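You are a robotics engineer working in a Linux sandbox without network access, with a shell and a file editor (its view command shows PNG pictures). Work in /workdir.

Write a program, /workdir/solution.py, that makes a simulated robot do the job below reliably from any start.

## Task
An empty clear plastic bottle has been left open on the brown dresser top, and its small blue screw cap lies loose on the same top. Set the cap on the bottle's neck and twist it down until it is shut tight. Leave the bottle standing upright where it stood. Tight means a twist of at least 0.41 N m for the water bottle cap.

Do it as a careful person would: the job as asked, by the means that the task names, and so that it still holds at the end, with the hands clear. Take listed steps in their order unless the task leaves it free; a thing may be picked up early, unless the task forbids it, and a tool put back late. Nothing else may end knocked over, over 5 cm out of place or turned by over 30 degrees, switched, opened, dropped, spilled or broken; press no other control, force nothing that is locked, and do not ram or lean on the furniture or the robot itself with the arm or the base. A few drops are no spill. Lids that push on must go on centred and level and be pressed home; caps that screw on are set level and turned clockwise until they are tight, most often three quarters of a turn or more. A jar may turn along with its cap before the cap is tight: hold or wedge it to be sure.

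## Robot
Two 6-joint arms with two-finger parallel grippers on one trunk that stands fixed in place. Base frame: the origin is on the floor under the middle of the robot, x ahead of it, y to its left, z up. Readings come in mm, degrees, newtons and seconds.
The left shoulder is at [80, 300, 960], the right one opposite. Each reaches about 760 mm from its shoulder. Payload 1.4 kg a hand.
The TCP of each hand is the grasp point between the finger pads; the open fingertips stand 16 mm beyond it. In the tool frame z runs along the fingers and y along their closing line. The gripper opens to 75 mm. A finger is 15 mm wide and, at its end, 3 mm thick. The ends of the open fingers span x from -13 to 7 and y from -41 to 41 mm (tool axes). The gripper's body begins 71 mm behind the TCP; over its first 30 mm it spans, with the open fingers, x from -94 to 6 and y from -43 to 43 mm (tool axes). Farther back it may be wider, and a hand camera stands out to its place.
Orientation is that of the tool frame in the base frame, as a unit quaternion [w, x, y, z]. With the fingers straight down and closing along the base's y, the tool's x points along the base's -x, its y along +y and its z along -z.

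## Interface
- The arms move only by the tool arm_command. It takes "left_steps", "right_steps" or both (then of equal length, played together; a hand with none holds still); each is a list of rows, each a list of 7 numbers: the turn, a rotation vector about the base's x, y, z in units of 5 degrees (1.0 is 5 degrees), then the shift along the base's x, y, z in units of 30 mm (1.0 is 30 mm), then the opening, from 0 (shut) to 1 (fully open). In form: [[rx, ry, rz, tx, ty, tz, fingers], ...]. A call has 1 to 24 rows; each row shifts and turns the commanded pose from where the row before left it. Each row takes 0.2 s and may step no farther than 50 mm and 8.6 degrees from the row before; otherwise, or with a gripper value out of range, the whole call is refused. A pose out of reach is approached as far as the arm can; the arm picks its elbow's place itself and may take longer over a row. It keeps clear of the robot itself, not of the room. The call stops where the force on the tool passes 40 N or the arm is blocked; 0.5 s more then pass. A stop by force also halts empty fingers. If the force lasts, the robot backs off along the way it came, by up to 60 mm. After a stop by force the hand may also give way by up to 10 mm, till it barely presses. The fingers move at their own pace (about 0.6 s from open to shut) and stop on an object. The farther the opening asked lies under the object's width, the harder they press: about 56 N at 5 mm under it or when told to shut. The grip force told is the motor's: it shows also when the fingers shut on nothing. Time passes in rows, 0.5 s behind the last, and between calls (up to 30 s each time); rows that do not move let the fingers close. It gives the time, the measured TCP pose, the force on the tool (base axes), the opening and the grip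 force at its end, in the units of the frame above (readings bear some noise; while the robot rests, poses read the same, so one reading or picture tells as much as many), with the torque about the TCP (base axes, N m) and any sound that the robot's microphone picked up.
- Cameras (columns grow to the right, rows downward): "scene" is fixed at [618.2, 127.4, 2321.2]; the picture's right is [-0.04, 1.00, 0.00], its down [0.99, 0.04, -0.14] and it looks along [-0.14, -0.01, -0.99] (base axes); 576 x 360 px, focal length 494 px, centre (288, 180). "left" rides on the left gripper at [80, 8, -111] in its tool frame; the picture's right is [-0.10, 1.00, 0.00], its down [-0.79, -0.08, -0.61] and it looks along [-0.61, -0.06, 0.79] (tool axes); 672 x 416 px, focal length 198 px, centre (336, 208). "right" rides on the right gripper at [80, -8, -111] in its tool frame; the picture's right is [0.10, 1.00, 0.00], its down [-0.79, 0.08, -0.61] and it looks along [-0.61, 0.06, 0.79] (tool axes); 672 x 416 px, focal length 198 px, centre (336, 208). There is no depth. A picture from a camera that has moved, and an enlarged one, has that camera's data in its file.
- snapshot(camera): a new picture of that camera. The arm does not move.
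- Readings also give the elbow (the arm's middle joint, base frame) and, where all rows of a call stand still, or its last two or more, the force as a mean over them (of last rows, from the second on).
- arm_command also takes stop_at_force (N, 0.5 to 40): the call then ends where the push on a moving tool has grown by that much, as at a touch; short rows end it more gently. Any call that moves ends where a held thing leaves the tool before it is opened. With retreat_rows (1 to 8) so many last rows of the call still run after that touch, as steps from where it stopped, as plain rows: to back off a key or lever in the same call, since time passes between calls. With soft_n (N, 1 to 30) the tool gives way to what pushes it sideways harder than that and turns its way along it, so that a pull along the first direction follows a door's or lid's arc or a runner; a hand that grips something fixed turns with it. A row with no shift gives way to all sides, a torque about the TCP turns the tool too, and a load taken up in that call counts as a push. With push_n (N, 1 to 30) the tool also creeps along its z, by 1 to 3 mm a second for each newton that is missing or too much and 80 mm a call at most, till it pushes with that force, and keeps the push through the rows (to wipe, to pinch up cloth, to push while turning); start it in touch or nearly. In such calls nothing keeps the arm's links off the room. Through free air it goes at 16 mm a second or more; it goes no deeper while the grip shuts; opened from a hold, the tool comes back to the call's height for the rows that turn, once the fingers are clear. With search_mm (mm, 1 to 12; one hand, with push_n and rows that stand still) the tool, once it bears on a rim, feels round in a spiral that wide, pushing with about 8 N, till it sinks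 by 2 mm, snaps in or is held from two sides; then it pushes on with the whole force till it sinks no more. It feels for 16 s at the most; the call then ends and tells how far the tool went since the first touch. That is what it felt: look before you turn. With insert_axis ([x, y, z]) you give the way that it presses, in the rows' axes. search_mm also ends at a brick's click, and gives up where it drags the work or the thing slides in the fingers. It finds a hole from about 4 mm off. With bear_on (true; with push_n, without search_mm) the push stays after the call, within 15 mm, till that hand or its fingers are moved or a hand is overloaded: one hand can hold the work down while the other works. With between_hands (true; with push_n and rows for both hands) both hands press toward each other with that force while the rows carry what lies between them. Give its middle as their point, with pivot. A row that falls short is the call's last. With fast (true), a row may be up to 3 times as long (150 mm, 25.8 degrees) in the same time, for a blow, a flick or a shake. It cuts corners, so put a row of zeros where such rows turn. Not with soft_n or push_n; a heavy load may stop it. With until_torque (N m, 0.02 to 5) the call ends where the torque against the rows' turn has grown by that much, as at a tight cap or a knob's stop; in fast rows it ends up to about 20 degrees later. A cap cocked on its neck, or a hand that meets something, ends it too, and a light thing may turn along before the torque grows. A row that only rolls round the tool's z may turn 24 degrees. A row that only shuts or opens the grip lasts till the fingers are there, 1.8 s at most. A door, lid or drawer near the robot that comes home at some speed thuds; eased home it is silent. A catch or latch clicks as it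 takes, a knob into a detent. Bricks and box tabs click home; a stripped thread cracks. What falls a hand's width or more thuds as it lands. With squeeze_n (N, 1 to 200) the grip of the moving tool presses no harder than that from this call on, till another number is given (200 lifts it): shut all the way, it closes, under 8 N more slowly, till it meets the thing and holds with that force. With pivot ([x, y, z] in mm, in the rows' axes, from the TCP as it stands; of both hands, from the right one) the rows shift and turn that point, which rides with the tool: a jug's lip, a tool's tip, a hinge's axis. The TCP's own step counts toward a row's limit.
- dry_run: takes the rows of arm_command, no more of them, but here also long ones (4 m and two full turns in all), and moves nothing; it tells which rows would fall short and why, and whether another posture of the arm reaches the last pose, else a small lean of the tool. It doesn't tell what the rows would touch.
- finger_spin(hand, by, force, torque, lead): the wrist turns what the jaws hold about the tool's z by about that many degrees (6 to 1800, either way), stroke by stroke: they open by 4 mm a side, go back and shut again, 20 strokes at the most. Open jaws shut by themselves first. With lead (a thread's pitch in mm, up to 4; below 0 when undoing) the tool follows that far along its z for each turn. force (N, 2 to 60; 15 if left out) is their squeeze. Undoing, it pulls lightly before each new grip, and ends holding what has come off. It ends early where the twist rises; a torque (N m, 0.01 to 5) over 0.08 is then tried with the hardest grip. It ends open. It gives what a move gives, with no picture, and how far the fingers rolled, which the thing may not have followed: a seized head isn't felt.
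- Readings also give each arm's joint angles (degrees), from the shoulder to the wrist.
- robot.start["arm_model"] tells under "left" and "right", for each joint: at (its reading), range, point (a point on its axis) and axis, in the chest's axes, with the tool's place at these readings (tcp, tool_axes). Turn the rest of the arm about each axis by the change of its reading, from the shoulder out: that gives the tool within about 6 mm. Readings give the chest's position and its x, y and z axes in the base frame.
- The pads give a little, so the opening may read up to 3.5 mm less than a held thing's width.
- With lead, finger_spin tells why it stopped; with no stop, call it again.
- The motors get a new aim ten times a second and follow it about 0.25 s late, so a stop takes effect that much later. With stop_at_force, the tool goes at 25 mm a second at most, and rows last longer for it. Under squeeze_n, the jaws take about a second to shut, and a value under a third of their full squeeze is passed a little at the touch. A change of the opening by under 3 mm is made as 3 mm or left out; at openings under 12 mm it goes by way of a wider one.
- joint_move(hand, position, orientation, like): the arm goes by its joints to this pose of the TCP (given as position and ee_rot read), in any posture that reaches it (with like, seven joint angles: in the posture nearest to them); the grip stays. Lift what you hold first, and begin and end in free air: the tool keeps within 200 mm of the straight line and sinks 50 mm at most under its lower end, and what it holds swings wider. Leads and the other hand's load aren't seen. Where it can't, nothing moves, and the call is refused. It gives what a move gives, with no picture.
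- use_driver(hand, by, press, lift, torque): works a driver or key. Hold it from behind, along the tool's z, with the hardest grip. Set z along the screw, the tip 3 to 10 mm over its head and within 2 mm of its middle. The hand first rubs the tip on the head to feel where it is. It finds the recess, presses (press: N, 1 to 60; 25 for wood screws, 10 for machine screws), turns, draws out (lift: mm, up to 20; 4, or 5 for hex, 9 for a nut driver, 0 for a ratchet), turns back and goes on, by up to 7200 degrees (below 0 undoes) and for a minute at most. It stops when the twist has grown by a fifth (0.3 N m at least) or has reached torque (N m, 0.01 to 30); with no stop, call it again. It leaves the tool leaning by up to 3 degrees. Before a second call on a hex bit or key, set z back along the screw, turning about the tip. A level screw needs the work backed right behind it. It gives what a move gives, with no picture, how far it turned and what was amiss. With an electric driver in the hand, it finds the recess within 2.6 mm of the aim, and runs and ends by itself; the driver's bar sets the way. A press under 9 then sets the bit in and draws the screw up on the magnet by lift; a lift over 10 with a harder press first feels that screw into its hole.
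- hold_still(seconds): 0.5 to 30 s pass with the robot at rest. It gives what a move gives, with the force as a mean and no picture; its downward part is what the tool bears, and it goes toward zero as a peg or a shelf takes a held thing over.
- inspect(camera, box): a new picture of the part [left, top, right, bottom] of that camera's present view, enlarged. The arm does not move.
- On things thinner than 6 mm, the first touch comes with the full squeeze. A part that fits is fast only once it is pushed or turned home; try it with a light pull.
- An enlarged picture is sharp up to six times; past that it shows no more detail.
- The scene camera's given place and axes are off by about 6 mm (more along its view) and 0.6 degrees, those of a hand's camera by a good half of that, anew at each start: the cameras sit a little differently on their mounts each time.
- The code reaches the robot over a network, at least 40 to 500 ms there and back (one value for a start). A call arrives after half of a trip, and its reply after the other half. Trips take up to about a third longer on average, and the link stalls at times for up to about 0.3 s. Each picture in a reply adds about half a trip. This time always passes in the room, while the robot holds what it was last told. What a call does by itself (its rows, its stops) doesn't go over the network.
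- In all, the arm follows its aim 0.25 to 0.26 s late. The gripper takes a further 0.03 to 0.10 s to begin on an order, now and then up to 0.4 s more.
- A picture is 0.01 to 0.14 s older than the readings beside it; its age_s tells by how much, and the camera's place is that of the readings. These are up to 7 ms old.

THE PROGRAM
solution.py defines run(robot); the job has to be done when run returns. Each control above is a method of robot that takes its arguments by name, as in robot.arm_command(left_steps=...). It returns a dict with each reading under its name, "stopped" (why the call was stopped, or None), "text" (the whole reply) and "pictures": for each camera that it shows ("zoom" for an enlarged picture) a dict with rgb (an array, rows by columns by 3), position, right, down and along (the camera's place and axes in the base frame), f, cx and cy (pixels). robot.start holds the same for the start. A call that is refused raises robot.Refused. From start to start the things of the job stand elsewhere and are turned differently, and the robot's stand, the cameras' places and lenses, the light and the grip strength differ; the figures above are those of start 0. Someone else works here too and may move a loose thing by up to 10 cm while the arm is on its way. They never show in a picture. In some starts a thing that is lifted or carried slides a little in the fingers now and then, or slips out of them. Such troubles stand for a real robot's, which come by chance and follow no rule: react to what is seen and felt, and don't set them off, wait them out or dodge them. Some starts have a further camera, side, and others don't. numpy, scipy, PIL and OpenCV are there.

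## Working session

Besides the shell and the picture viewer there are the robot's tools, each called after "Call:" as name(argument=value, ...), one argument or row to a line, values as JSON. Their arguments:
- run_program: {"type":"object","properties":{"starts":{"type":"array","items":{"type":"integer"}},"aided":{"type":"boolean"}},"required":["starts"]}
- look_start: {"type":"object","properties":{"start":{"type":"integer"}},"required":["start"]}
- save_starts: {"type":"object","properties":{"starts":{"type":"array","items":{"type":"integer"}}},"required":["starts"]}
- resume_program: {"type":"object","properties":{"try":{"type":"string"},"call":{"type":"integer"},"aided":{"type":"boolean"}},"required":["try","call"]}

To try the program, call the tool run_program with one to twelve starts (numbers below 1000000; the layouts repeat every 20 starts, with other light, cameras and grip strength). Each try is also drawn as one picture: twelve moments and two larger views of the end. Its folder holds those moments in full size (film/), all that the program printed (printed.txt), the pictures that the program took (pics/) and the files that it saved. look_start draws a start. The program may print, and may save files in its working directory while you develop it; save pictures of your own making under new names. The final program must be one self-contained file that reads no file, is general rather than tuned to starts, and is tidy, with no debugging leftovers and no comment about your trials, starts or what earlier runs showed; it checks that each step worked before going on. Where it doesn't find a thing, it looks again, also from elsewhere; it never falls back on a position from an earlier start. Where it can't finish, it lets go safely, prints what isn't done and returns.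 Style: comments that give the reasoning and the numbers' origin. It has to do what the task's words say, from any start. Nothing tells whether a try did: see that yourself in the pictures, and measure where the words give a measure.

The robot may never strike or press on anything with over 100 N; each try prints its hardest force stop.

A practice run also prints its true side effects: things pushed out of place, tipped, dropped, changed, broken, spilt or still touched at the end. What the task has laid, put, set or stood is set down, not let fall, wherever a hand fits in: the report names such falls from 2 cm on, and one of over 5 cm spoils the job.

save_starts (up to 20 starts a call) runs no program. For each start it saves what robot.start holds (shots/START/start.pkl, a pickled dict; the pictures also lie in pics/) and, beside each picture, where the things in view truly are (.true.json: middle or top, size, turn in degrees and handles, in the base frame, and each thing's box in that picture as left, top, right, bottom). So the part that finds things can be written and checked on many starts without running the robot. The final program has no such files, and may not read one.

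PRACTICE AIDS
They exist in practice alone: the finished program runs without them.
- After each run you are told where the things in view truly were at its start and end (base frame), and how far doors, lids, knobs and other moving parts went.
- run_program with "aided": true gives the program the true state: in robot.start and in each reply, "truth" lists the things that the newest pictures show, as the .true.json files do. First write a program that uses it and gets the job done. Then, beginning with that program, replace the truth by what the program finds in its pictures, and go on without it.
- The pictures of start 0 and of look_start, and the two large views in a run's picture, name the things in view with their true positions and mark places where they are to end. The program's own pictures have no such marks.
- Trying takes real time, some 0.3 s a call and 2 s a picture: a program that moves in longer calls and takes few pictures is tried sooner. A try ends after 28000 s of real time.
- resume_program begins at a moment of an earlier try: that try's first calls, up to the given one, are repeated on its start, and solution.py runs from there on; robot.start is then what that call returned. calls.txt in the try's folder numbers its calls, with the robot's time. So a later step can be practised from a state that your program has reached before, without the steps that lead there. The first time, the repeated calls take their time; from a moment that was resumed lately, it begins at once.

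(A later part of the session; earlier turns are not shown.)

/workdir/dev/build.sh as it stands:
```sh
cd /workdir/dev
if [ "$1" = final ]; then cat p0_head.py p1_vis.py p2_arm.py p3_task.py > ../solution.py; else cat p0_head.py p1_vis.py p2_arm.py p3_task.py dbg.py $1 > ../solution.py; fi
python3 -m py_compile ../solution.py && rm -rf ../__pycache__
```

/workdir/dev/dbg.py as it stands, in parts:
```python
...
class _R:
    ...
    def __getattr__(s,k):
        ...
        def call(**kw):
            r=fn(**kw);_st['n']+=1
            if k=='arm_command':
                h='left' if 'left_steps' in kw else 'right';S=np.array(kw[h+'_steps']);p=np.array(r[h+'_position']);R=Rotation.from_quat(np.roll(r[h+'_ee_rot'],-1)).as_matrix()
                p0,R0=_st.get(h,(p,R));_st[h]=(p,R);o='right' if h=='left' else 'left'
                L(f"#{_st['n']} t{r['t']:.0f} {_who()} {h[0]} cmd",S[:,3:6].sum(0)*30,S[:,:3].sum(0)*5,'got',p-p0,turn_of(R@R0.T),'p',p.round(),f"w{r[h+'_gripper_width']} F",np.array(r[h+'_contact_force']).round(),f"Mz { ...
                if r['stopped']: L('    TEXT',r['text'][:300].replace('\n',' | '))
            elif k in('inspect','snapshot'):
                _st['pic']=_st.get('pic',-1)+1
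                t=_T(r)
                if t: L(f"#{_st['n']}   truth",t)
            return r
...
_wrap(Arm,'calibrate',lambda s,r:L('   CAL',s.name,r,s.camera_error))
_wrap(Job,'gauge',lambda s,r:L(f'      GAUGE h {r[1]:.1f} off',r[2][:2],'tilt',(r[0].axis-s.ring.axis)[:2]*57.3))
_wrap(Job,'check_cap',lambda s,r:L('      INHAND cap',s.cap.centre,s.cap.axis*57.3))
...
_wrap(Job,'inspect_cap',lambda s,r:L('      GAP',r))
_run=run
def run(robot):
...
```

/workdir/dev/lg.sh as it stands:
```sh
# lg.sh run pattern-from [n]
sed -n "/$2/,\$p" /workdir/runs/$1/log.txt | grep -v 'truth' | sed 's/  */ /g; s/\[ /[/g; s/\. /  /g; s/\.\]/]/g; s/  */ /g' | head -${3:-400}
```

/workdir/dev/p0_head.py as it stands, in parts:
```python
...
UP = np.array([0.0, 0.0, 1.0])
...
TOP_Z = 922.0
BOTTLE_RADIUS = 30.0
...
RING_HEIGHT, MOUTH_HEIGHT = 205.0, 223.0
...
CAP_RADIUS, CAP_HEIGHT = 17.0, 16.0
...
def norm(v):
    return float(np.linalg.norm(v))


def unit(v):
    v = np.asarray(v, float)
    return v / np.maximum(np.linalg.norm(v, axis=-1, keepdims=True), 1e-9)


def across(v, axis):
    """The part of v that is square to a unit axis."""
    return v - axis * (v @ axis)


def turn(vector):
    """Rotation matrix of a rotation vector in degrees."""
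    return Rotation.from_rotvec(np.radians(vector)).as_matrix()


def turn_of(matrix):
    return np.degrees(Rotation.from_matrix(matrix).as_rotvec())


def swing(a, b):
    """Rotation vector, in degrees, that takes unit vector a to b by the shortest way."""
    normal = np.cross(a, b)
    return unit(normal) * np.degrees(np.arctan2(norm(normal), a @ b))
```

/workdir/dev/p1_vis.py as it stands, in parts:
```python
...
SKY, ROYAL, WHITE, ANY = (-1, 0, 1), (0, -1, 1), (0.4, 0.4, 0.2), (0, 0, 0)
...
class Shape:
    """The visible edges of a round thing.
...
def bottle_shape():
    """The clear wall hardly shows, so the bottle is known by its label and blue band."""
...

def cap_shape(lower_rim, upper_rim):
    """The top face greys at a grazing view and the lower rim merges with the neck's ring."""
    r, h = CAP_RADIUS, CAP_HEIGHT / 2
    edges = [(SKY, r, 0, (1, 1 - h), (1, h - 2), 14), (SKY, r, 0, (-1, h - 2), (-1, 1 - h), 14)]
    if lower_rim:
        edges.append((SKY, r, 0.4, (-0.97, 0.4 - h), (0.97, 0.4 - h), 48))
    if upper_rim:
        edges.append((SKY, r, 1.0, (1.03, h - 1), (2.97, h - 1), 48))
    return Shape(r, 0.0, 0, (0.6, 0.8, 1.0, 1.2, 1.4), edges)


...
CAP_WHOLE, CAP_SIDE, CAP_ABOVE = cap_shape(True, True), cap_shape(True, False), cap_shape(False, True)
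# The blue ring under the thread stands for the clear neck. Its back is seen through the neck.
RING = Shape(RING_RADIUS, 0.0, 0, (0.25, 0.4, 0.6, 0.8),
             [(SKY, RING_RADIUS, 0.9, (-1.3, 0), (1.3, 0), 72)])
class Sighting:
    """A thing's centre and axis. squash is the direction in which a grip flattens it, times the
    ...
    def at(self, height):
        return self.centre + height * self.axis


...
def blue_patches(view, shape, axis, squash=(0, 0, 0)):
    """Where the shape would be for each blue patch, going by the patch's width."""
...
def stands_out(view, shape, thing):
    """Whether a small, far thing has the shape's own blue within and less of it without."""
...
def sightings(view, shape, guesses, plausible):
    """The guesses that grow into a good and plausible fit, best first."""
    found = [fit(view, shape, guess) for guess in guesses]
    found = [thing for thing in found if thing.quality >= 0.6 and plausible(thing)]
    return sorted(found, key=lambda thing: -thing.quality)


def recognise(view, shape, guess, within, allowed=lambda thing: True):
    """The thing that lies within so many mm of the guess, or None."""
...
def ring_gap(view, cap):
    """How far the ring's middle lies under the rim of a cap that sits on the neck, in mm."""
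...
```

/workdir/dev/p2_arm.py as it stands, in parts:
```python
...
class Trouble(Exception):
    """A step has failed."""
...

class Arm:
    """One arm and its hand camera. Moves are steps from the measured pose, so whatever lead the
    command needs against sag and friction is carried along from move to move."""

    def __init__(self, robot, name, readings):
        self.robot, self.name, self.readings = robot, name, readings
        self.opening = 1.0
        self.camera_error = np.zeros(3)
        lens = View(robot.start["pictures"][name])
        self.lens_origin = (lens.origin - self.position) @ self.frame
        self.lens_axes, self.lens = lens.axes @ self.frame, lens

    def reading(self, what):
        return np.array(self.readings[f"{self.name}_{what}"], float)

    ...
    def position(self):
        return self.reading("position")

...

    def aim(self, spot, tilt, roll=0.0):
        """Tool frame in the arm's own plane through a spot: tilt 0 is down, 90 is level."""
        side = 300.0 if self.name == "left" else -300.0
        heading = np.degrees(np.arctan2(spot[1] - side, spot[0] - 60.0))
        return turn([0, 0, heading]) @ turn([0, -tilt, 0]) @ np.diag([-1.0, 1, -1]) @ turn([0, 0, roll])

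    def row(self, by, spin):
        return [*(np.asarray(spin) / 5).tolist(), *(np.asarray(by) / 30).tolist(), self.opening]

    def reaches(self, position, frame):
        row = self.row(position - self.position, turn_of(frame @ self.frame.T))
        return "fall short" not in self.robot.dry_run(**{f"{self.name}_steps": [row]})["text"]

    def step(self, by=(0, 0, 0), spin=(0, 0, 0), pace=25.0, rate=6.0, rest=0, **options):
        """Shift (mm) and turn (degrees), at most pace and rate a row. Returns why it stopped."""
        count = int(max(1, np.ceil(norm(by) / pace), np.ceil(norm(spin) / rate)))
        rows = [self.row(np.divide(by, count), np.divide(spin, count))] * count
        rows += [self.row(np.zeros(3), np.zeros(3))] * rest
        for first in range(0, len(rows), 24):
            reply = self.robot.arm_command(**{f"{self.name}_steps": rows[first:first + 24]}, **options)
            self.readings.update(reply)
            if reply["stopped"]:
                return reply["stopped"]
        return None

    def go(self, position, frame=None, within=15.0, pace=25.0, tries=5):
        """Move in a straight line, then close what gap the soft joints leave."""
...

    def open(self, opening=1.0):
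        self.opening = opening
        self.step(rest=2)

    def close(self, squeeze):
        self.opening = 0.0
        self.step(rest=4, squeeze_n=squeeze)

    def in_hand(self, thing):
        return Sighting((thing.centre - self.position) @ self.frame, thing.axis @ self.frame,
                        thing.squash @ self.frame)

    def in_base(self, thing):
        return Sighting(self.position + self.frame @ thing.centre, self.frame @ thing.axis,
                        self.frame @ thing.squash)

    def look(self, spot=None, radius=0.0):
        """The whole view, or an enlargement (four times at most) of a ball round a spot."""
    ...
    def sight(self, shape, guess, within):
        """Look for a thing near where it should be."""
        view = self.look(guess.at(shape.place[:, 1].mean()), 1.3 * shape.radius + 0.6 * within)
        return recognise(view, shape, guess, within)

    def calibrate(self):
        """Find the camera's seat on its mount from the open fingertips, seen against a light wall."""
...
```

```bash
cd /workdir/dev; python3 - <<'E'
s=open('p1_vis.py').read()
a=s.index("def cap_shape");b=s.index("# The blue ring under")
s=s[:a]+'''def cap_shape(*parts):
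    """The cap's top greys at a grazing view, so its far edge is taken by any change of colour."""
    r, h = CAP_RADIUS, CAP_HEIGHT / 2
    edges = {
        "sides": [(SKY, r, 0, (1, 1 - h), (1, h - 2), 12), (SKY, r, 0, (-1, h - 2), (-1, 1 - h), 12)],
        "rim": [(SKY, r, 0.4, (-0.9, 0.4 - h), (0.9, 0.4 - h), 52)],
        "far top": [(ANY, r, 1.0, (1.35, h - 1), (2.65, h - 1), 24)],
        "blue top": [(SKY, r, 1.0, (1.03, h - 1), (2.97, h - 1), 48)]}
    return Shape(r, 0.0, 0, (0.6, 0.8, 1.0, 1.2, 1.4), [edge for part in parts for edge in edges[part]])


BOTTLE = bottle_shape()
CAP_FREE = cap_shape("sides", "rim", "far top")
# The fingers hide the sides of a held cap. From above, the rim merges with the neck's ring.
CAP_HELD = cap_shape("rim", "far top")
CAP_ABOVE = cap_shape("sides", "blue top")
'''+s[b:]
open('p1_vis.py','w').write(s)

s=open('p2_arm.py').read()
a=s.index("    def aim(");b=s.index("    def row(")
s=s[:a]+'''    def outward(self, spot):
        """The level direction from the arm's upright first axis to a spot."""
        return unit(across(spot - self.root, UP))

    def aim(self, spot, tilt, roll=0.0, up=UP):
        """Tool frame in the arm's own plane through a spot: tilt 0 is down, 90 is level.
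        The hand is some degrees off its readings, so up may be given as its camera sees it."""
        x, y, _ = self.outward(spot)
        return (turn(swing(UP, up)) @ turn([0, 0, np.degrees(np.arctan2(y, x))]) @ turn([0, -tilt, 0])
                @ np.diag([-1.0, 1, -1]) @ turn([0, 0, roll]))

    def overreach(self, position, frame):
        """By how many mm a pose stretches the arm more than is good for it."""
        wrist = position + frame @ WRIST
        return norm(wrist - self.root - 20.0 * self.outward(wrist)) - STRETCH

'''+s[b:]
a=s.index("    def reaches(");b=s.index("    def step(")
s=s[:a]+s[b:]
s=s.replace('''        self.opening = 1.0
''','''        self.root = np.array([60.0, 300.0 if name == "left" else -300.0, 960.0])
        self.opening = 1.0
''',1)
s=s.replace('''

class Arm:''','''
# From the arm model: the wrist's place in the tool frame, and the longest distance asked from
# shoulder to wrist. The straight arm is 516 mm; in the last 15 mm the elbow whips and the force
# that is reckoned from the motors runs wild.
WRIST = np.array([-44.0, 0.0, -240.0])
STRETCH = 497.0


class Arm:''')
a=s.index("    def go(");b=s.index("    def open(")
s=s[:a]+'''    def go(self, position, frame=None, within=15.0, pace=25.0):
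        """Move in a straight line, then close what gap the soft joints leave."""
        frame = self.frame if frame is None else frame
        for _ in range(5):
            self.move(position - self.position, turn_of(frame @ self.frame.T), pace)
            if norm(position - self.position) < within and norm(turn_of(frame @ self.frame.T)) < 2 + within / 3:
                break

    def move(self, by, spin=(0, 0, 0), pace=25.0, rate=6.0):
        """A step that nothing should stop."""
        stopped = self.step(by, spin, pace, rate)
        if stopped:
            raise Trouble(f"the {self.name} arm {stopped}")

'''+s[b:]
s=s.replace('''        view = self.look(guess.at(shape.place[:, 1].mean()), 1.3 * shape.radius + 0.6 * within)
        return recognise(view, shape, guess, within)
''','''        for radius in (within, 2 * within):
            view = self.look(guess.at(shape.place[:, 1].mean()), 1.3 * shape.radius + 0.6 * radius)
            thing = recognise(view, shape, guess, radius)
            if thing is not None:
                return thing
        return None
''')
open('p2_arm.py','w').write(s)
E
cat > p3_task.py <<'E'
# --------------------------------------------------------------------- job

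GRIP_HEIGHT = 125.0
GRIP_DEPTH = 5.0
WORK_SPOT = np.array([380.0, 200.0, 930.0])
LOW_GATE = np.array([385.0, 80.0, 930.0])
HIGH_GATE = np.array([390.0, 40.0, TOP_Z + MOUTH_HEIGHT + 65])
LEFT_PARK = np.array([330.0, 330.0, 1150.0])
CAP_OPENING = 0.8


def attempt(times, action):
    """Run an action till it succeeds."""
    for _ in range(times - 1):
        try:
            return action()
        except Trouble as trouble:
            print(f"Trying again: {trouble}.")
    return action()


class Job:
    def __init__(self, robot):
        readings = dict(robot.start)
        self.left, self.right = Arm(robot, "left", readings), Arm(robot, "right", readings)
        self.bottle = self.bottle_home = self.bottle_frame = self.first_hold = None
        self.cap = self.cap_home = self.cap_frame = None
        self.ring = None
        self.cap_on_neck = False

    # ---- finding things

    def prepare(self):
        for arm in (self.left, self.right):
            y = arm.root[1]
            spot = np.array([370.0, y, 1030.0])
            arm.go(spot, arm.aim(spot, 5), within=40)
            for height, tilt in ((1180.0, 66), (1220.0, 72), (1150.0, 78)):
                arm.go(np.array([370.0, 0.85 * y, height]), arm.aim(np.array([600, 0.4 * y, 0]), tilt), within=40)
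                if arm.calibrate():
                    break
        self.park_left()

    def park_left(self):
        self.left.go(LEFT_PARK, self.left.aim(LEFT_PARK, 50), within=40)

    def scan(self, arm, shape, height):
        view = arm.look()

        def on_top(thing):
            return thing.centre[0] > 400 and abs(thing.centre[2] - height) < 15 + 0.2 * norm(thing.centre - view.origin)

        tried = []
        guesses = [patch for patch in blue_patches(view, shape, UP) if on_top(patch)]
        for rough in sightings(view, shape, guesses, lambda thing: on_top(thing) and stands_out(view, shape, thing)):
            if len(tried) < 6 and all(norm(rough.centre - other) > 20 for other in tried):
                tried.append(rough.centre)
                thing = arm.sight(shape, rough, 40)
                if thing is not None and thing.quality > 0.75 and on_top(thing):
                    return thing
        return None

    def search(self, arm, shape, height, outlooks):
        for spot, target, tilt in outlooks:
            arm.go(np.array(spot, float), arm.aim(np.array([*target, 0.0]), tilt), within=40)
            thing = self.scan(arm, shape, height)
            if thing is not None:
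                return thing
        return None

    # ---- the bottle

    def bottle_grip(self, bottle):
        arm = self.right
        for tilt, depth in ((84, GRIP_DEPTH), (88, GRIP_DEPTH), (92, GRIP_DEPTH), (96, GRIP_DEPTH), (97, -3)):
            frame = arm.aim(bottle.centre, tilt, up=bottle.axis)
            ahead = unit(across(frame[:, 2], bottle.axis))
            spot = bottle.at(GRIP_HEIGHT) + depth * ahead
            if arm.overreach(spot, frame) < 0:
                break
        return spot, frame, ahead

    def back_off_bottle(self):
        arm = self.right
        ahead = unit(across(arm.frame[:, 2], UP))
        if arm.position[0] > 430:
            arm.go(arm.position - 50 * ahead + 10 * UP, within=12, pace=10)
            arm.go(arm.position - 50 * ahead + 30 * UP, within=30)

    def reach_bottle(self):
        arm = self.right
        bottle = self.search(arm, BOTTLE, TOP_Z, [
            ((390, -170, 1170), (620, -20), 55), ((380, -60, 1190), (620, 80), 52),
            ((380, -280, 1200), (620, -200), 50)])
        if bottle is None:
            raise Trouble("the bottle was not found")
        for back, lift, within in ((125, 35, 15), (75, 10, 5), (35, 3, 3.5), (0, 0, 3.5)):
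            for _ in range(4):
                spot, frame, ahead = self.bottle_grip(bottle)
                if back < 100 and arm.overreach(spot, frame) > 8:
                    raise Trouble("the bottle stands out of reach")
                arm.go(spot - back * ahead + lift * bottle.axis, frame, within, 25 if back > 100 else 10)
                seen = arm.sight(BOTTLE, bottle, 50 if back > 100 else 20)
                if seen is None:
                    raise Trouble("the bottle was lost from view")
                bottle, moved = seen, norm(seen.at(GRIP_HEIGHT) - bottle.at(GRIP_HEIGHT))
                if back < 100 and moved > 20:
                    raise Trouble("the bottle has moved")
                if moved < within + 1:
                    break
        return bottle

    def take_bottle(self):
        arm = self.right
        if self.bottle is None:
            if arm.opening < 1:
                arm.open()
            self.back_off_bottle()
            bottle = self.reach_bottle()
            self.bottle_home, self.bottle_frame = bottle, arm.frame
            self.bottle = self.first_hold = arm.in_hand(bottle)
            arm.close(30)
            self.bottle.squash = np.array([0, max(1 - (arm.width + 3) / (2 * BOTTLE_RADIUS), 0.01), 0])
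        self.check_bottle()
        lifted = self.bottle_home.at(55) - 15 * arm.outward(self.bottle_home.centre)
        arm.go(lifted - arm.frame @ self.bottle.centre, within=14, pace=10)
        self.check_bottle()

    def check_bottle(self):
        arm = self.right
        if not 30 < arm.width < 64:
            self.bottle = None
            raise Trouble("the bottle is not in the hand")
        bottle = arm.sight(BOTTLE, arm.in_base(self.bottle), 25)
        if bottle is not None:
            self.bottle = arm.in_hand(bottle)
        return arm.in_base(self.bottle)

    def carry_bottle(self, mouth, within):
        arm = self.right
        frame = arm.aim(mouth, 88)
        frame = turn(swing(frame @ self.bottle.axis, UP)) @ frame
        arm.go(mouth - frame @ self.bottle.at(MOUTH_HEIGHT), frame, within)

    def present_bottle(self):
        self.take_bottle()
        self.carry_bottle(HIGH_GATE, 30)
        self.carry_bottle(LOW_GATE, 30)
        self.check_bottle()
        self.carry_bottle(WORK_SPOT, 8)

    def straighten_bottle(self):
        arm = self.right
        for _ in range(3):
            self.check_bottle()
            angle = swing(self.first_hold.axis, self.bottle.axis)[1]
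            if abs(angle) < 2:
                break
            arm.move(np.zeros(3), angle * arm.frame[:, 1], rate=2.0)

    def return_bottle(self):
        arm, home = self.right, self.bottle_home
        if self.bottle is None:
            return
        bottle = self.check_bottle()
        if bottle.centre[2] < TOP_Z - 60:
            self.carry_bottle(LOW_GATE, 30)
            self.carry_bottle(HIGH_GATE, 15)
        for lift, within in ((50, 10), (18, 5), (6, 4)):
            self.check_bottle()
            frame = turn(swing(self.bottle_frame @ self.bottle.axis, home.axis)) @ self.bottle_frame
            spot = home.at(lift) - frame @ self.bottle.centre
            spot = spot - max(arm.overreach(spot, frame) - 4, 0) * arm.outward(spot)
            arm.go(spot, frame, within, 20 if lift > 20 else 6)
        pushed = 0.0
        for _ in range(12):
            before = arm.position
            arm.step(-3 * home.axis, pace=2)
            sunk = (before - arm.position) @ home.axis
            height = (arm.in_base(self.bottle).centre - home.centre) @ home.axis
            pushed = pushed + 3 - sunk if sunk < 1.5 else 0.0
            if pushed > 7 and height < 5:
                break
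        bottle = self.check_bottle()
        arm.open()
        self.bottle = None
        bottle = Sighting(bottle.centre, bottle.axis)
        bottle = arm.sight(BOTTLE, bottle, 25) or bottle
        ahead = unit(across(arm.frame[:, 2], home.axis))
        arm.go(bottle.at(GRIP_HEIGHT + 10) - 30 * ahead, within=8, pace=8)
        arm.go(bottle.at(GRIP_HEIGHT + 35) - 120 * ahead, within=20, pace=15)
        bottle = arm.sight(BOTTLE, bottle, 30)
        if bottle is None or bottle.axis @ home.axis < 0.98:
            raise Trouble("the bottle is not seen standing")

    # ---- the cap

    def cap_grip(self, cap):
        arm = self.left
        for tilt in range(36, 53, 2):
            frame = arm.aim(cap.centre, tilt, up=cap.axis)
            spot = cap.at(10.5) - 4.0 * unit(across(frame[:, 2], cap.axis))
            if arm.overreach(spot, frame) < -5:
                break
        return spot, frame

    def take_cap(self):
        arm = self.left
        if arm.opening != CAP_OPENING:
            arm.open(CAP_OPENING)
        if arm.position[2] < 1040:
            arm.go(arm.position + [-15, 0, 70], within=30)
        cap = self.search(arm, CAP_FREE, TOP_Z + CAP_HEIGHT / 2, [
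            ((420, 240, 1120), (620, 200), 42), ((420, 120, 1150), (620, 20), 45),
            ((400, 330, 1180), (620, 330), 45)])
        if cap is None:
            raise Trouble("the cap was not found")
        for back, lift, within in ((70, 15, 15), (25, 5, 4), (0, 0, 2.5)):
            for _ in range(4):
                spot, frame = self.cap_grip(cap)
                if back < 50 and arm.overreach(spot, frame) > 8:
                    raise Trouble("the cap lies out of reach")
                arm.go(spot - back * frame[:, 2] + lift * cap.axis, frame, within, 25 if back > 50 else 8)
                seen = arm.sight(CAP_FREE, cap, 50 if back > 50 else 20)
                if seen is None:
                    raise Trouble("the cap was lost from view")
                cap, moved = seen, norm(seen.centre - cap.centre)
                if back < 50 and moved > 20:
                    raise Trouble("the cap has moved")
                if moved < within:
                    break
        self.cap_home, self.cap_frame = cap, arm.frame
        self.cap = arm.in_hand(cap)
        arm.close(30)
        self.check_cap()
        arm.go(arm.position + [-15, 0, 45], within=14, pace=10)
        self.check_cap()

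    def holds_cap(self):
        if self.cap is not None and not 27 < self.left.width < 38:
            self.cap = None
        return self.cap is not None

    def check_cap(self):
        arm = self.left
        cap = arm.sight(CAP_HELD, arm.in_base(self.cap), 8) if self.holds_cap() else None
        if cap is None:
            raise Trouble("the cap is not in the hand")
        self.cap = arm.in_hand(cap)

    def gauge(self, within=12.0):
        arm = self.left
        for radius in (within, within + 25):
            if not self.holds_cap():
                raise Trouble("the cap has left the hand")
            guess = arm.in_base(self.cap)
            view = arm.look((guess.centre + self.ring.centre) / 2, norm(guess.centre - self.ring.centre) / 2 + 8 + radius)
            cap = recognise(view, CAP_HELD, guess, radius / 2)
            ring = cap and recognise(view, RING, self.ring, radius,
                                     lambda ring: (cap.centre - ring.centre) @ cap.axis > CAP_HEIGHT / 2 + 3)
            if ring is not None:
                self.cap, self.ring = arm.in_hand(cap), ring
                offset = cap.at(-CAP_HEIGHT / 2) - ring.at(MOUTH_HEIGHT - RING_HEIGHT)
                return offset @ ring.axis, across(offset, ring.axis)
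        raise Trouble("the cap and the neck are not both in view")

    def nudge(self, sideways, rise, lean, pace=3.0):
        arm, up = self.left, self.ring.axis
        cap = arm.in_base(self.cap)
        ahead = unit(across(arm.frame[:, 2], up))
        spin = swing(cap.axis, unit(up + np.tan(np.radians(lean)) * ahead))
        lever = arm.position - cap.at(-CAP_HEIGHT / 2)
        arm.move(sideways + rise * up + turn(spin) @ lever - lever, spin, pace, 3.0)
        return self.gauge()

    def set_cap(self):
        arm = self.left
        if not self.holds_cap():
            self.take_cap()
        elif arm.position[0] < 450:
            arm.go(arm.position + 30 * UP, within=12, pace=6)
        bottle = self.check_bottle()
        self.ring = Sighting(bottle.at(RING_HEIGHT), bottle.axis)
        over = bottle.at(MOUTH_HEIGHT + 60)
        frame = arm.aim(over, 45)
        frame = turn(swing(frame @ self.cap.axis, bottle.axis)) @ frame
        arm.go(over - frame @ self.cap.centre, frame, 12)
        height, offset = self.gauge(60)
        ahead = unit(across(arm.frame[:, 2], self.ring.axis))
        for goal, within in ((22, 5.0), (9, 1.3)):
            for _ in range(8):
                height, offset = self.nudge(3.5 * ahead - offset, goal - height, 11, 8 if goal > 10 else 3)
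                if norm(3.5 * ahead - offset) < within and abs(goal - height) < 4:
                    break
        for _ in range(5):
            before = height
            height, offset = self.nudge(0.6 * (3 * ahead - offset), -np.clip(height + 2.5, 3, 6), 11)
            if height < 0.5 or before - height < 0.5 and height < 2:
                break
        pulled = 0.0
        while offset @ ahead > 0.3 and height > -4 and pulled < 30:
            height, offset = self.nudge(-4 * ahead - 0.6 * across(offset, ahead), -1.0, 11)
            pulled += 4
        for lean in (7, 4, 2, 0, 0, 0):
            if offset @ ahead < -4:
                break
            hooked = height < -4
            sideways = 0.3 * pulled * ahead if hooked else -1.5 * ahead - 0.6 * across(offset, ahead)
            pulled -= sideways @ ahead
            height, offset = self.nudge(sideways, -3.5 if height > -8.5 else 0.0, lean, 2.0)
            if height < -7.5 and norm(swing(arm.in_base(self.cap).axis, self.ring.axis)) < 3:
                break
        if height > -6.5 or norm(offset) > 3:
            arm.move(0.6 * pulled * ahead + 12 * self.ring.axis, pace=4)
            raise Trouble("the cap did not go onto the neck")
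        cap = arm.in_base(self.cap)
        self.cap_on_neck = True
        arm.open(CAP_OPENING)
        self.cap = None
        return cap

    def see_cap(self, cap, within=20.0):
        cap = self.left.sight(CAP_ABOVE, cap, within)
        if cap is None:
            raise Trouble("the cap was lost from view")
        return cap

    def centre_on_cap(self, cap, height, within):
        arm = self.left
        for _ in range(7):
            error = cap.at(height) - arm.position
            spin = turn_of(arm.aim(cap.centre, 0, -80, cap.axis) @ arm.frame.T)
            if norm(error) < within and norm(spin) < 4:
                break
            arm.move(error, spin, 8.0, 8.0)
            cap = self.see_cap(cap)
        return cap

    def twist_on_cap(self, axis):
        return self.left.reading("moment") @ axis, -self.right.reading("moment") @ axis

    def prove_tight(self, held):
        arm = self.left
        tight = False
        for _ in range(8):
            axis = arm.in_base(held).axis
            arm.step(spin=-3 * axis, rate=1.5, rest=2)
            given, borne = self.twist_on_cap(axis)
            if given > 0.85 or given > 0.6 and borne > 0.5:
                tight = True
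                break
        arm.step(spin=7 * axis, rate=4.0)
        return tight

    def tighten(self, cap):
        arm = self.left
        arm.go(arm.position + 40 * cap.axis, within=12, pace=12)
        arm.go(cap.at(45), arm.aim(cap.centre, 0, -80, cap.axis), 10)
        cap = self.see_cap(cap, 35)
        for _ in range(6):
            cap = self.centre_on_cap(cap, 22, 5)
            cap = self.centre_on_cap(cap, 10, 2)
            held = arm.in_hand(cap)
            arm.close(40)
            tight = False
            for _ in range(4):
                axis = arm.in_base(held).axis
                stopped = arm.step(-0.8 * axis, -40 * axis, rate=8.0, until_torque=0.45)
                if stopped or self.twist_on_cap(axis)[0] > 0.45:
                    tight = self.prove_tight(held)
                    break
            if tight:
                self.straighten_bottle()
            cap = arm.in_base(held)
            arm.open(CAP_OPENING)
            cap = self.see_cap(cap)
            if tight:
                return cap
            arm.move(14 * cap.axis, pace=8)
            roll = turn_of(arm.aim(cap.centre, 0, 0, cap.axis) @ arm.frame.T) @ cap.axis
            arm.move(np.zeros(3), (roll + 80) * cap.axis, rate=8.0)
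            cap = self.see_cap(cap)
        raise Trouble("the cap did not come tight")

    def inspect_cap(self, cap):
        arm = self.left
        arm.go(arm.position + 45 * cap.axis, within=12, pace=12)
        arm.go(cap.at(25) - 35 * arm.outward(cap.centre), arm.aim(cap.centre, 50, up=cap.axis), 12)
        cap = arm.sight(CAP_FREE, cap, 25)
        if cap is not None:
            return ring_gap(arm.look(cap.at(-6), 25), cap)

    def clear_left(self):
        arm = self.left
        if not self.cap_on_neck and self.holds_cap():
            if arm.position[0] < 450:
                arm.go(arm.position + 60 * UP, pace=10)
            for lift, within in ((50, 12), (10, 4), (-1, 3)):
                frame = turn(swing(self.cap_frame @ self.cap.axis, self.cap_home.axis)) @ self.cap_frame
                arm.go(self.cap_home.at(lift) - frame @ self.cap.centre, frame, within, 20 if lift > 20 else 6)
        if arm.opening < CAP_OPENING:
            arm.open(CAP_OPENING)
        if arm.position[2] < 1060:
            arm.go(arm.position + 60 * UP, within=25, pace=15)
        self.park_left()

    def close_bottle(self):
        self.prepare()
        attempt(4, self.present_bottle)
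        self.inspect_cap(self.tighten(attempt(7, self.set_cap)))


def run(robot):
    job = Job(robot)
    undone = []
    for stage, action in (("closing the bottle", job.close_bottle), ("clearing the left hand", job.clear_left),
                          ("putting the bottle back", job.return_bottle)):
        try:
            action()
        except (Trouble, robot.Refused) as trouble:
            undone.append(f"{stage} ({trouble})")
    print("Not done: " + "; ".join(undone) if undone else "Done: the cap is tight and the bottle stands where it stood.")
E
python3 - <<'E'
s=open('dbg.py').read()
s=s.replace("f'      GAUGE h {r[1]:.1f} off',r[2][:2],'tilt',(r[0].axis-s.ring.axis)[:2]*57.3","f'      GAUGE h {r[0]:.1f} off',np.array([r[1]@s.left.outward(s.ring.centre),r[1]@np.cross(UP,s.left.outward(s.ring.centre))]),'tilt',(s.left.in_base(s.cap).axis-s.ring.axis)[:2]*57.3")
s=s.replace("_run=run","def print(*a,_p=print,**k):\n    _p(*a,**k)\n    if 'file' not in k: _p('PRINT',*a,file=_log,flush=True)\n_run=run")
s=s.replace("""Mz {r[h+'_moment'][2]}""","""el{r[h+'_joint angles'][3]:.0f} Mz {r[h+'_moment'][2]}""")
open('dbg.py','w').write(s)
E
cat > sm.py <<'E'
# one-screen summary of runs: sm.py 021
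import sys,glob,re,numpy as np
for d in sorted(sum((glob.glob(f'/workdir/runs/{a}*') for a in sys.argv[1:]),[])):
    T=open(d+'/log.txt').read().split('\n')
    g=[re.sub(r' +',' ',l.split('GAUGE h ')[1].split(' tilt')[0].replace('off ','').replace('[ ','[')) for l in T if 'GAUGE' in l]
    mz=[l.split('Mz ')[1].split()[:2] for l in T if 'prove_tight' in l]
    mz=max(mz,key=lambda m:float(m[0])) if mz else None
    tw=sum(-float(re.findall(r'\[([^\]]*)\]',l)[3].split()[2]) for l in T if ' tighten l ' in l and re.search(r'-(39|40|38)\.\d?\s*\] got',l))
    q={}
    for l in T:
        m=re.search(r'   ([A-Z_]+) .* q(\d\.\d\d)$',l)
        if m: q.setdefault(m[1],[]).append(float(m[2]))
    el=[int(m[1]) for l in T for m in [re.search(r' el(\d+) ',l)] if m]
    print(d.split('/')[-1],'gauges',len(g),g[-1:] ,'turn %.0f'%tw,'Mz',mz,*[l.strip()[:8] for l in T if 'GAP' in l],'minel',min(el),'NONE',sum('NONE' in l for l in T),'minq',{k[-4:]:min(v) for k,v in q.items()},'cal',sum('CAL' in l for l in T),*[l[6:90] for l in T if l.startswith('PRINT') and 'Done' not in l])
E
sh build.sh
```

```text
(no output)
```

Call:
run_program(
  starts=[10,11,13,14,19],
  aided=true,
)

```text
start 10: the program ran to its end; ended at 220 s after 151 calls; force stops 0; side effects: none; picture: runs/021_start10/film.png
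truly, at the start (base frame, mm): water bottle middle [629.0, -103.0, 1033.0], turned 11.0 degrees; walnut middle [647.0, -317.0, 938.0], turned 110.0 degrees; walnut middle [664.0, -347.0, 942.0], turned 42.0 degrees; walnut middle [667.0, -276.0, 939.0], turned 123.0 degrees; nut bowl middle [696.0, -310.0, 940.0], turned -180.0 degrees; water bottle cap middle [670.0, 170.0, 930.0], turned -180.0 degrees; walnut middle [703.0, -314.0, 941.0], turned 25.0 degrees; walnut middle [705.0, -276.0, 941.0], turned -21.0 degrees; walnut middle [715.0, -345.0, 939.0], turned 60.0 degrees; walnut middle [737.0, -294.0, 942.0], turned -129.0 degrees; dresser top drawer middle [713.0, 120.0, 785.0], slid to 0.0 (shut 0.0, open 300.0); pomegranate middle [732.0, -509.0, 957.0], turned -175.0 degrees; pomegranate middle [678.0, -572.0, 953.0], turned 114.0 degrees; sideboard left door middle [570.0, -298.0, 515.0], turned to 0.0 degrees (shut 0.0, open 95.0); pomegranate bowl middle [716.0, -580.0, 948.0], turned -180.0 degrees
truly, at the end (base frame, mm): water bottle middle [630.0, -98.0, 1034.0], turned 12.0 degrees; water bottle cap middle [629.0, -98.0, 1141.0], turned -123.0 degrees; walnut middle [667.0, -276.0, 939.0], turned 123.0 degrees; walnut middle [647.0, -317.0, 938.0], turned 110.0 degrees; walnut middle [705.0, -276.0, 941.0], turned -21.0 degrees; nut bowl middle [696.0, -310.0, 940.0], turned -180.0 degrees; walnut middle [664.0, -347.0, 942.0], turned 42.0 degrees; walnut middle [703.0, -314.0, 941.0], turned 25.0 degrees; walnut middle [737.0, -294.0, 942.0], turned -129.0 degrees; walnut middle [715.0, -345.0, 939.0], turned 60.0 degrees; rock sugar tin lid middle [885.0, -150.0, 1025.0], turned to -0.0 degrees (shut 0.0, open 115.0); store light switch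 middle [620.0, 536.0, 1250.0], turned to 7.0 degrees (shut -7.0, open 7.0); nougat tin lid middle [885.0, -40.0, 1025.0], turned to -0.0 degrees (shut 0.0, open 115.0); rock sugar tin middle [886.0, -150.0, 972.0], turned -90.0 degrees; melon seeds tin lid middle [885.0, -260.0, 1025.0], turned to -0.0 degrees (shut 0.0, open 115.0); nougat tin middle [886.0, -40.0, 972.0], turned -90.0 degrees
truly, parts that move: dresser top drawer slides from 0 (shut) to 300 (open) mm: 0 at the start, 0 to 0 on the way, 0 at the end; sideboard left door turns from 0 (shut) to 95 (open) degrees: 0 at the start, 0 to 0 on the way, 0 at the end; store light switch turns from -7 (shut) to 7 (open) degrees: 7 at the start, 7 to 7 on the way, 7 at the end; store door turns from 0 (shut) to 100 (open) degrees: 0 at the start, 0 to 0 on the way, 0 at the end; rock sugar tin lid turns from 0 (shut) to 115 (open) degrees: -0 at the start, -0 to -0 on the way, -0 at the end; nougat tin lid turns from 0 (shut) to 115 (open) degrees: -0 at the start, -0 to -0 on the way, -0 at the end; melon seeds tin lid turns from 0 (shut) to 115 (open) degrees: -0 at the start, -0 to -0 on the way, -0 at the end; mulberries tin lid turns from 0 (shut) to 115 (open) degrees: -0 at the start, -0 to -0 on the way, -0 at the end
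Done: the cap is tight and the bottle stands where it stood.

start 11: the program ran to its end; ended at 163 s after 160 calls; force stops 0; side effects: none; picture: runs/021_start11/film.png
truly, at the start (base frame, mm): water bottle middle [741.0, 6.0, 1033.0], turned 105.0 degrees; water bottle cap middle [620.0, 220.0, 930.0], turned -180.0 degrees; walnut middle [641.0, -388.0, 938.0], turned 110.0 degrees; walnut middle [661.0, -347.0, 939.0], turned 123.0 degrees; walnut middle [658.0, -418.0, 942.0], turned 42.0 degrees; nut bowl middle [690.0, -381.0, 940.0], turned -180.0 degrees; walnut middle [699.0, -347.0, 941.0], turned -21.0 degrees; walnut middle [697.0, -385.0, 941.0], turned 25.0 degrees; dresser top drawer middle [663.0, 170.0, 785.0], slid to 0.0 (shut 0.0, open 300.0); walnut middle [709.0, -416.0, 939.0], turned 60.0 degrees; walnut middle [731.0, -365.0, 942.0], turned -129.0 degrees; sideboard left door middle [520.0, -248.0, 515.0], turned to 0.0 degrees (shut 0.0, open 95.0); dresser third drawer middle [663.0, 170.0, 592.0], slid to 0.0 (shut 0.0, open 300.0); pomegranate middle [726.0, -580.0, 957.0], turned -175.0 degrees; pomegranate middle [672.0, -643.0, 953.0], turned 114.0 degrees
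truly, at the end (base frame, mm): water bottle middle [739.0, 6.0, 1034.0], turned 104.0 degrees; water bottle cap middle [738.0, 7.0, 1141.0], turned -120.0 degrees; mulberries tin lid middle [879.0, -1.0, 1025.0], turned to -0.0 degrees (shut 0.0, open 115.0); nougat tin lid middle [879.0, -111.0, 1025.0], turned to -0.0 degrees (shut 0.0, open 115.0); mulberries tin middle [880.0, -1.0, 972.0], turned -90.0 degrees; nougat tin middle [880.0, -111.0, 972.0], turned -90.0 degrees; raisins tin lid middle [879.0, 109.0, 1025.0], turned to -0.0 degrees (shut 0.0, open 115.0); rock sugar tin lid middle [879.0, -221.0, 1025.0], turned to -0.0 degrees (shut 0.0, open 115.0); raisins tin middle [880.0, 109.0, 972.0], turned -90.0 degrees; rock sugar tin middle [880.0, -221.0, 972.0], turned -90.0 degrees; walnut middle [661.0, -347.0, 939.0], turned 123.0 degrees; walnut middle [699.0, -347.0, 941.0], turned -21.0 degrees; store light switch middle [570.0, 586.0, 1250.0], turned to 7.0 degrees (shut -7.0, open 7.0); pistachios tin lid middle [879.0, 219.0, 1025.0], turned to -0.0 degrees (shut 0.0, open 115.0); dresser top drawer middle [663.0, 170.0, 785.0], slid to 0.0 (shut 0.0, open 300.0); walnut middle [731.0, -365.0, 942.0], turned -129.0 degrees
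truly, parts that move: dresser top drawer slides from 0 (shut) to 300 (open) mm: 0 at the start, 0 to 0 on the way, 0 at the end; sideboard left door turns from 0 (shut) to 95 (open) degrees: 0 at the start, 0 to 0 on the way, 0 at the end; dresser third drawer slides from 0 (shut) to 300 (open) mm: 0 at the start, 0 to 0 on the way, 0 at the end; store light switch turns from -7 (shut) to 7 (open) degrees: 7 at the start, 7 to 7 on the way, 7 at the end; nougat tin lid turns from 0 (shut) to 115 (open) degrees: -0 at the start, -0 to -0 on the way, -0 at the end; mulberries tin lid turns from 0 (shut) to 115 (open) degrees: -0 at the start, -0 to -0 on the way, -0 at the end; rock sugar tin lid turns from 0 (shut) to 115 (open) degrees: -0 at the start, -0 to -0 on the way, -0 at the end; raisins tin lid turns from 0 (shut) to 115 (open) degrees: -0 at the start, -0 to -0 on the way, -0 at the end
Done: the cap is tight and the bottle stands where it stood.

start 13: the program ran to its end; ended at 183 s after 135 calls; force stops 0; side effects: none; picture: runs/021_start13/film.png
truly, at the start (base frame, mm): water bottle middle [645.0, 38.0, 1033.0], turned -171.0 degrees; water bottle cap middle [670.0, 170.0, 930.0], turned -180.0 degrees; walnut middle [691.0, -400.0, 938.0], turned 110.0 degrees; walnut middle [711.0, -359.0, 939.0], turned 123.0 degrees; walnut middle [708.0, -430.0, 942.0], turned 42.0 degrees; nut bowl middle [740.0, -393.0, 940.0], turned -180.0 degrees; walnut middle [749.0, -359.0, 941.0], turned -21.0 degrees; walnut middle [747.0, -397.0, 941.0], turned 25.0 degrees; dresser top drawer middle [713.0, 120.0, 785.0], slid to 0.0 (shut 0.0, open 300.0); walnut middle [759.0, -428.0, 939.0], turned 60.0 degrees; walnut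 middle [781.0, -377.0, 942.0], turned -129.0 degrees; sideboard left door middle [570.0, -298.0, 515.0], turned to 0.0 degrees (shut 0.0, open 95.0)
truly, at the end (base frame, mm): water bottle middle [650.0, 38.0, 1034.0], turned -167.0 degrees; water bottle cap middle [650.0, 38.0, 1141.0], turned -113.0 degrees; dresser top drawer middle [713.0, 120.0, 785.0], slid to 0.0 (shut 0.0, open 300.0); store light switch middle [620.0, 536.0, 1250.0], turned to 7.0 degrees (shut -7.0, open 7.0); mulberries tin lid middle [929.0, -13.0, 1025.0], turned to -0.0 degrees (shut 0.0, open 115.0); nougat tin lid middle [929.0, -123.0, 1025.0], turned to -0.0 degrees (shut 0.0, open 115.0); walnut middle [711.0, -359.0, 939.0], turned 123.0 degrees; mulberries tin middle [930.0, -13.0, 972.0], turned -90.0 degrees; raisins tin lid middle [929.0, 97.0, 1025.0], turned to -0.0 degrees (shut 0.0, open 115.0); nougat tin middle [930.0, -123.0, 972.0], turned -90.0 degrees; walnut middle [749.0, -359.0, 941.0], turned -21.0 degrees; raisins tin middle [930.0, 97.0, 972.0], turned -90.0 degrees; store door middle [20.0, 572.0, 999.0], turned to 0.0 degrees (shut 0.0, open 100.0); walnut middle [691.0, -400.0, 938.0], turned 110.0 degrees; rock sugar tin lid middle [929.0, -233.0, 1025.0], turned to -0.0 degrees (shut 0.0, open 115.0); nut bowl middle [740.0, -393.0, 940.0], turned -180.0 degrees
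truly, parts that move: dresser top drawer slides from 0 (shut) to 300 (open) mm: 0 at the start, 0 to 0 on the way, 0 at the end; sideboard left door turns from 0 (shut) to 95 (open) degrees: 0 at the start, 0 to 0 on the way, 0 at the end; store light switch turns from -7 (shut) to 7 (open) degrees: 7 at the start, 7 to 7 on the way, 7 at the end; store door turns from 0 (shut) to 100 (open) degrees: 0 at the start, 0 to 0 on the way, 0 at the end; mulberries tin lid turns from 0 (shut) to 115 (open) degrees: -0 at the start, -0 to -0 on the way, -0 at the end; nougat tin lid turns from 0 (shut) to 115 (open) degrees: -0 at the start, -0 to -0 on the way, -0 at the end; raisins tin lid turns from 0 (shut) to 115 (open) degrees: -0 at the start, -0 to -0 on the way, -0 at the end; rock sugar tin lid turns from 0 (shut) to 115 (open) degrees: -0 at the start, -0 to -0 on the way, -0 at the end
Done: the cap is tight and the bottle stands where it stood.

start 14: the program ran to its end; ended at 324 s after 278 calls; force stops 0; side effects: none; picture: runs/021_start14/film.png
truly, at the start (base frame, mm): water bottle middle [735.0, 8.0, 1033.0], turned -110.0 degrees; water bottle cap middle [670.0, 220.0, 930.0], turned -180.0 degrees; walnut middle [691.0, -379.0, 938.0], turned 110.0 degrees; walnut middle [711.0, -338.0, 939.0], turned 123.0 degrees; walnut middle [708.0, -409.0, 942.0], turned 42.0 degrees; nut bowl middle [740.0, -372.0, 940.0], turned -180.0 degrees; walnut middle [749.0, -338.0, 941.0], turned -21.0 degrees; dresser top drawer middle [713.0, 170.0, 785.0], slid to 0.0 (shut 0.0, open 300.0); walnut middle [747.0, -376.0, 941.0], turned 25.0 degrees; walnut middle [759.0, -407.0, 939.0], turned 60.0 degrees; walnut middle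 [781.0, -356.0, 942.0], turned -129.0 degrees; sideboard left door middle [570.0, -248.0, 515.0], turned to 0.0 degrees (shut 0.0, open 95.0)
truly, at the end (base frame, mm): water bottle middle [739.0, 9.0, 1034.0], turned -110.0 degrees; water bottle cap middle [645.0, 225.0, 930.0], turned 179.0 degrees; mulberries tin lid middle [929.0, 8.0, 1025.0], turned to -0.0 degrees (shut 0.0, open 115.0); nougat tin lid middle [929.0, -102.0, 1025.0], turned to -0.0 degrees (shut 0.0, open 115.0); mulberries tin middle [930.0, 8.0, 972.0], turned -90.0 degrees; nougat tin middle [930.0, -102.0, 972.0], turned -90.0 degrees; walnut middle [711.0, -338.0, 939.0], turned 123.0 degrees; raisins tin lid middle [929.0, 118.0, 1025.0], turned to -0.0 degrees (shut 0.0, open 115.0); rock sugar tin lid middle [929.0, -212.0, 1025.0], turned to -0.0 degrees (shut 0.0, open 115.0); walnut middle [749.0, -338.0, 941.0], turned -21.0 degrees; raisins tin middle [930.0, 118.0, 972.0], turned -90.0 degrees; rock sugar tin middle [930.0, -212.0, 972.0], turned -90.0 degrees; walnut middle [691.0, -379.0, 938.0], turned 110.0 degrees; dresser top drawer middle [713.0, 170.0, 785.0], slid to 0.0 (shut 0.0, open 300.0); walnut middle [781.0, -356.0, 942.0], turned -129.0 degrees; nut bowl middle [740.0, -372.0, 940.0], turned -180.0 degrees
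truly, parts that move: dresser top drawer slides from 0 (shut) to 300 (open) mm: 0 at the start, 0 to 0 on the way, 0 at the end; sideboard left door turns from 0 (shut) to 95 (open) degrees: 0 at the start, 0 to 0 on the way, 0 at the end; store light switch turns from -7 (shut) to 7 (open) degrees: 7 at the start, 7 to 7 on the way, 7 at the end; mulberries tin lid turns from 0 (shut) to 115 (open) degrees: -0 at the start, -0 to -0 on the way, -0 at the end; nougat tin lid turns from 0 (shut) to 115 (open) degrees: -0 at the start, -0 to -0 on the way, -0 at the end; raisins tin lid turns from 0 (shut) to 115 (open) degrees: -0 at the start, -0 to -0 on the way, -0 at the end; rock sugar tin lid turns from 0 (shut) to 115 (open) degrees: -0 at the start, -0 to -0 on the way, -0 at the end; pistachios tin lid turns from 0 (shut) to 115 (open) degrees: -0 at the start, -0 to -0 on the way, -0 at the end
Trying again: the cap did not go onto the neck.
Trying again: the cap did not go onto the neck.
Trying again: the cap did not go onto the neck.
Trying again: the cap did not go onto the neck.
Trying again: the cap did not go onto the neck.
Trying again: the cap did not go onto the neck.
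Not done: closing the bottle (the cap did not go onto the neck)

start 19: the program ran to its end; ended at 164 s after 137 calls; force stops 0; side effects: none; picture: runs/021_start19/film.png
truly, at the start (base frame, mm): water bottle middle [717.0, 3.0, 1033.0], turned 168.0 degrees; walnut middle [641.0, -378.0, 938.0], turned 110.0 degrees; water bottle cap middle [620.0, 170.0, 930.0], turned -180.0 degrees; walnut middle [661.0, -337.0, 939.0], turned 123.0 degrees; walnut middle [658.0, -408.0, 942.0], turned 42.0 degrees; nut bowl middle [690.0, -371.0, 940.0], turned -180.0 degrees; walnut middle [699.0, -337.0, 941.0], turned -21.0 degrees; walnut middle [697.0, -375.0, 941.0], turned 25.0 degrees; walnut middle [709.0, -406.0, 939.0], turned 60.0 degrees; dresser top drawer middle [663.0, 120.0, 785.0], slid to 0.0 (shut 0.0, open 300.0); walnut middle [731.0, -355.0, 942.0], turned -129.0 degrees; sideboard left door middle [520.0, -298.0, 515.0], turned to 0.0 degrees (shut 0.0, open 95.0); pomegranate middle [726.0, -570.0, 957.0], turned -175.0 degrees; dresser third drawer middle [663.0, 120.0, 592.0], slid to 0.0 (shut 0.0, open 300.0); pomegranate middle [672.0, -633.0, 953.0], turned 114.0 degrees
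truly, at the end (base frame, mm): water bottle middle [718.0, 4.0, 1034.0], turned 163.0 degrees; water bottle cap middle [718.0, 4.0, 1141.0], turned -122.0 degrees; mulberries tin lid middle [879.0, 9.0, 1025.0], turned to -0.0 degrees (shut 0.0, open 115.0); nougat tin lid middle [879.0, -101.0, 1025.0], turned to -0.0 degrees (shut 0.0, open 115.0); mulberries tin middle [880.0, 9.0, 972.0], turned -90.0 degrees; nougat tin middle [880.0, -101.0, 972.0], turned -90.0 degrees; raisins tin lid middle [879.0, 119.0, 1025.0], turned to -0.0 degrees (shut 0.0, open 115.0); rock sugar tin lid middle [879.0, -211.0, 1025.0], turned to -0.0 degrees (shut 0.0, open 115.0); store light switch middle [570.0, 536.0, 1250.0], turned to 7.0 degrees (shut -7.0, open 7.0); walnut middle [661.0, -337.0, 939.0], turned 123.0 degrees; walnut middle [699.0, -337.0, 941.0], turned -21.0 degrees; raisins tin middle [880.0, 119.0, 972.0], turned -90.0 degrees; rock sugar tin middle [880.0, -211.0, 972.0], turned -90.0 degrees; dresser top drawer middle [663.0, 120.0, 785.0], slid to 0.0 (shut 0.0, open 300.0); walnut middle [731.0, -355.0, 942.0], turned -129.0 degrees; walnut middle [641.0, -378.0, 938.0], turned 110.0 degrees
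truly, parts that move: dresser top drawer slides from 0 (shut) to 300 (open) mm: 0 at the start, 0 to 0 on the way, 0 at the end; sideboard left door turns from 0 (shut) to 95 (open) degrees: 0 at the start, 0 to 0 on the way, 0 at the end; dresser third drawer slides from 0 (shut) to 300 (open) mm: 0 at the start, 0 to 0 on the way, 0 at the end; store light switch turns from -7 (shut) to 7 (open) degrees: 7 at the start, 7 to 7 on the way, 7 at the end; nougat tin lid turns from 0 (shut) to 115 (open) degrees: -0 at the start, -0 to -0 on the way, -0 at the end; mulberries tin lid turns from 0 (shut) to 115 (open) degrees: -0 at the start, -0 to -0 on the way, -0 at the end; rock sugar tin lid turns from 0 (shut) to 115 (open) degrees: -0 at the start, -0 to -0 on the way, -0 at the end; raisins tin lid turns from 0 (shut) to 115 (open) degrees: -0 at the start, -0 to -0 on the way, -0 at the end
Done: the cap is tight and the bottle stands where it stood.
```

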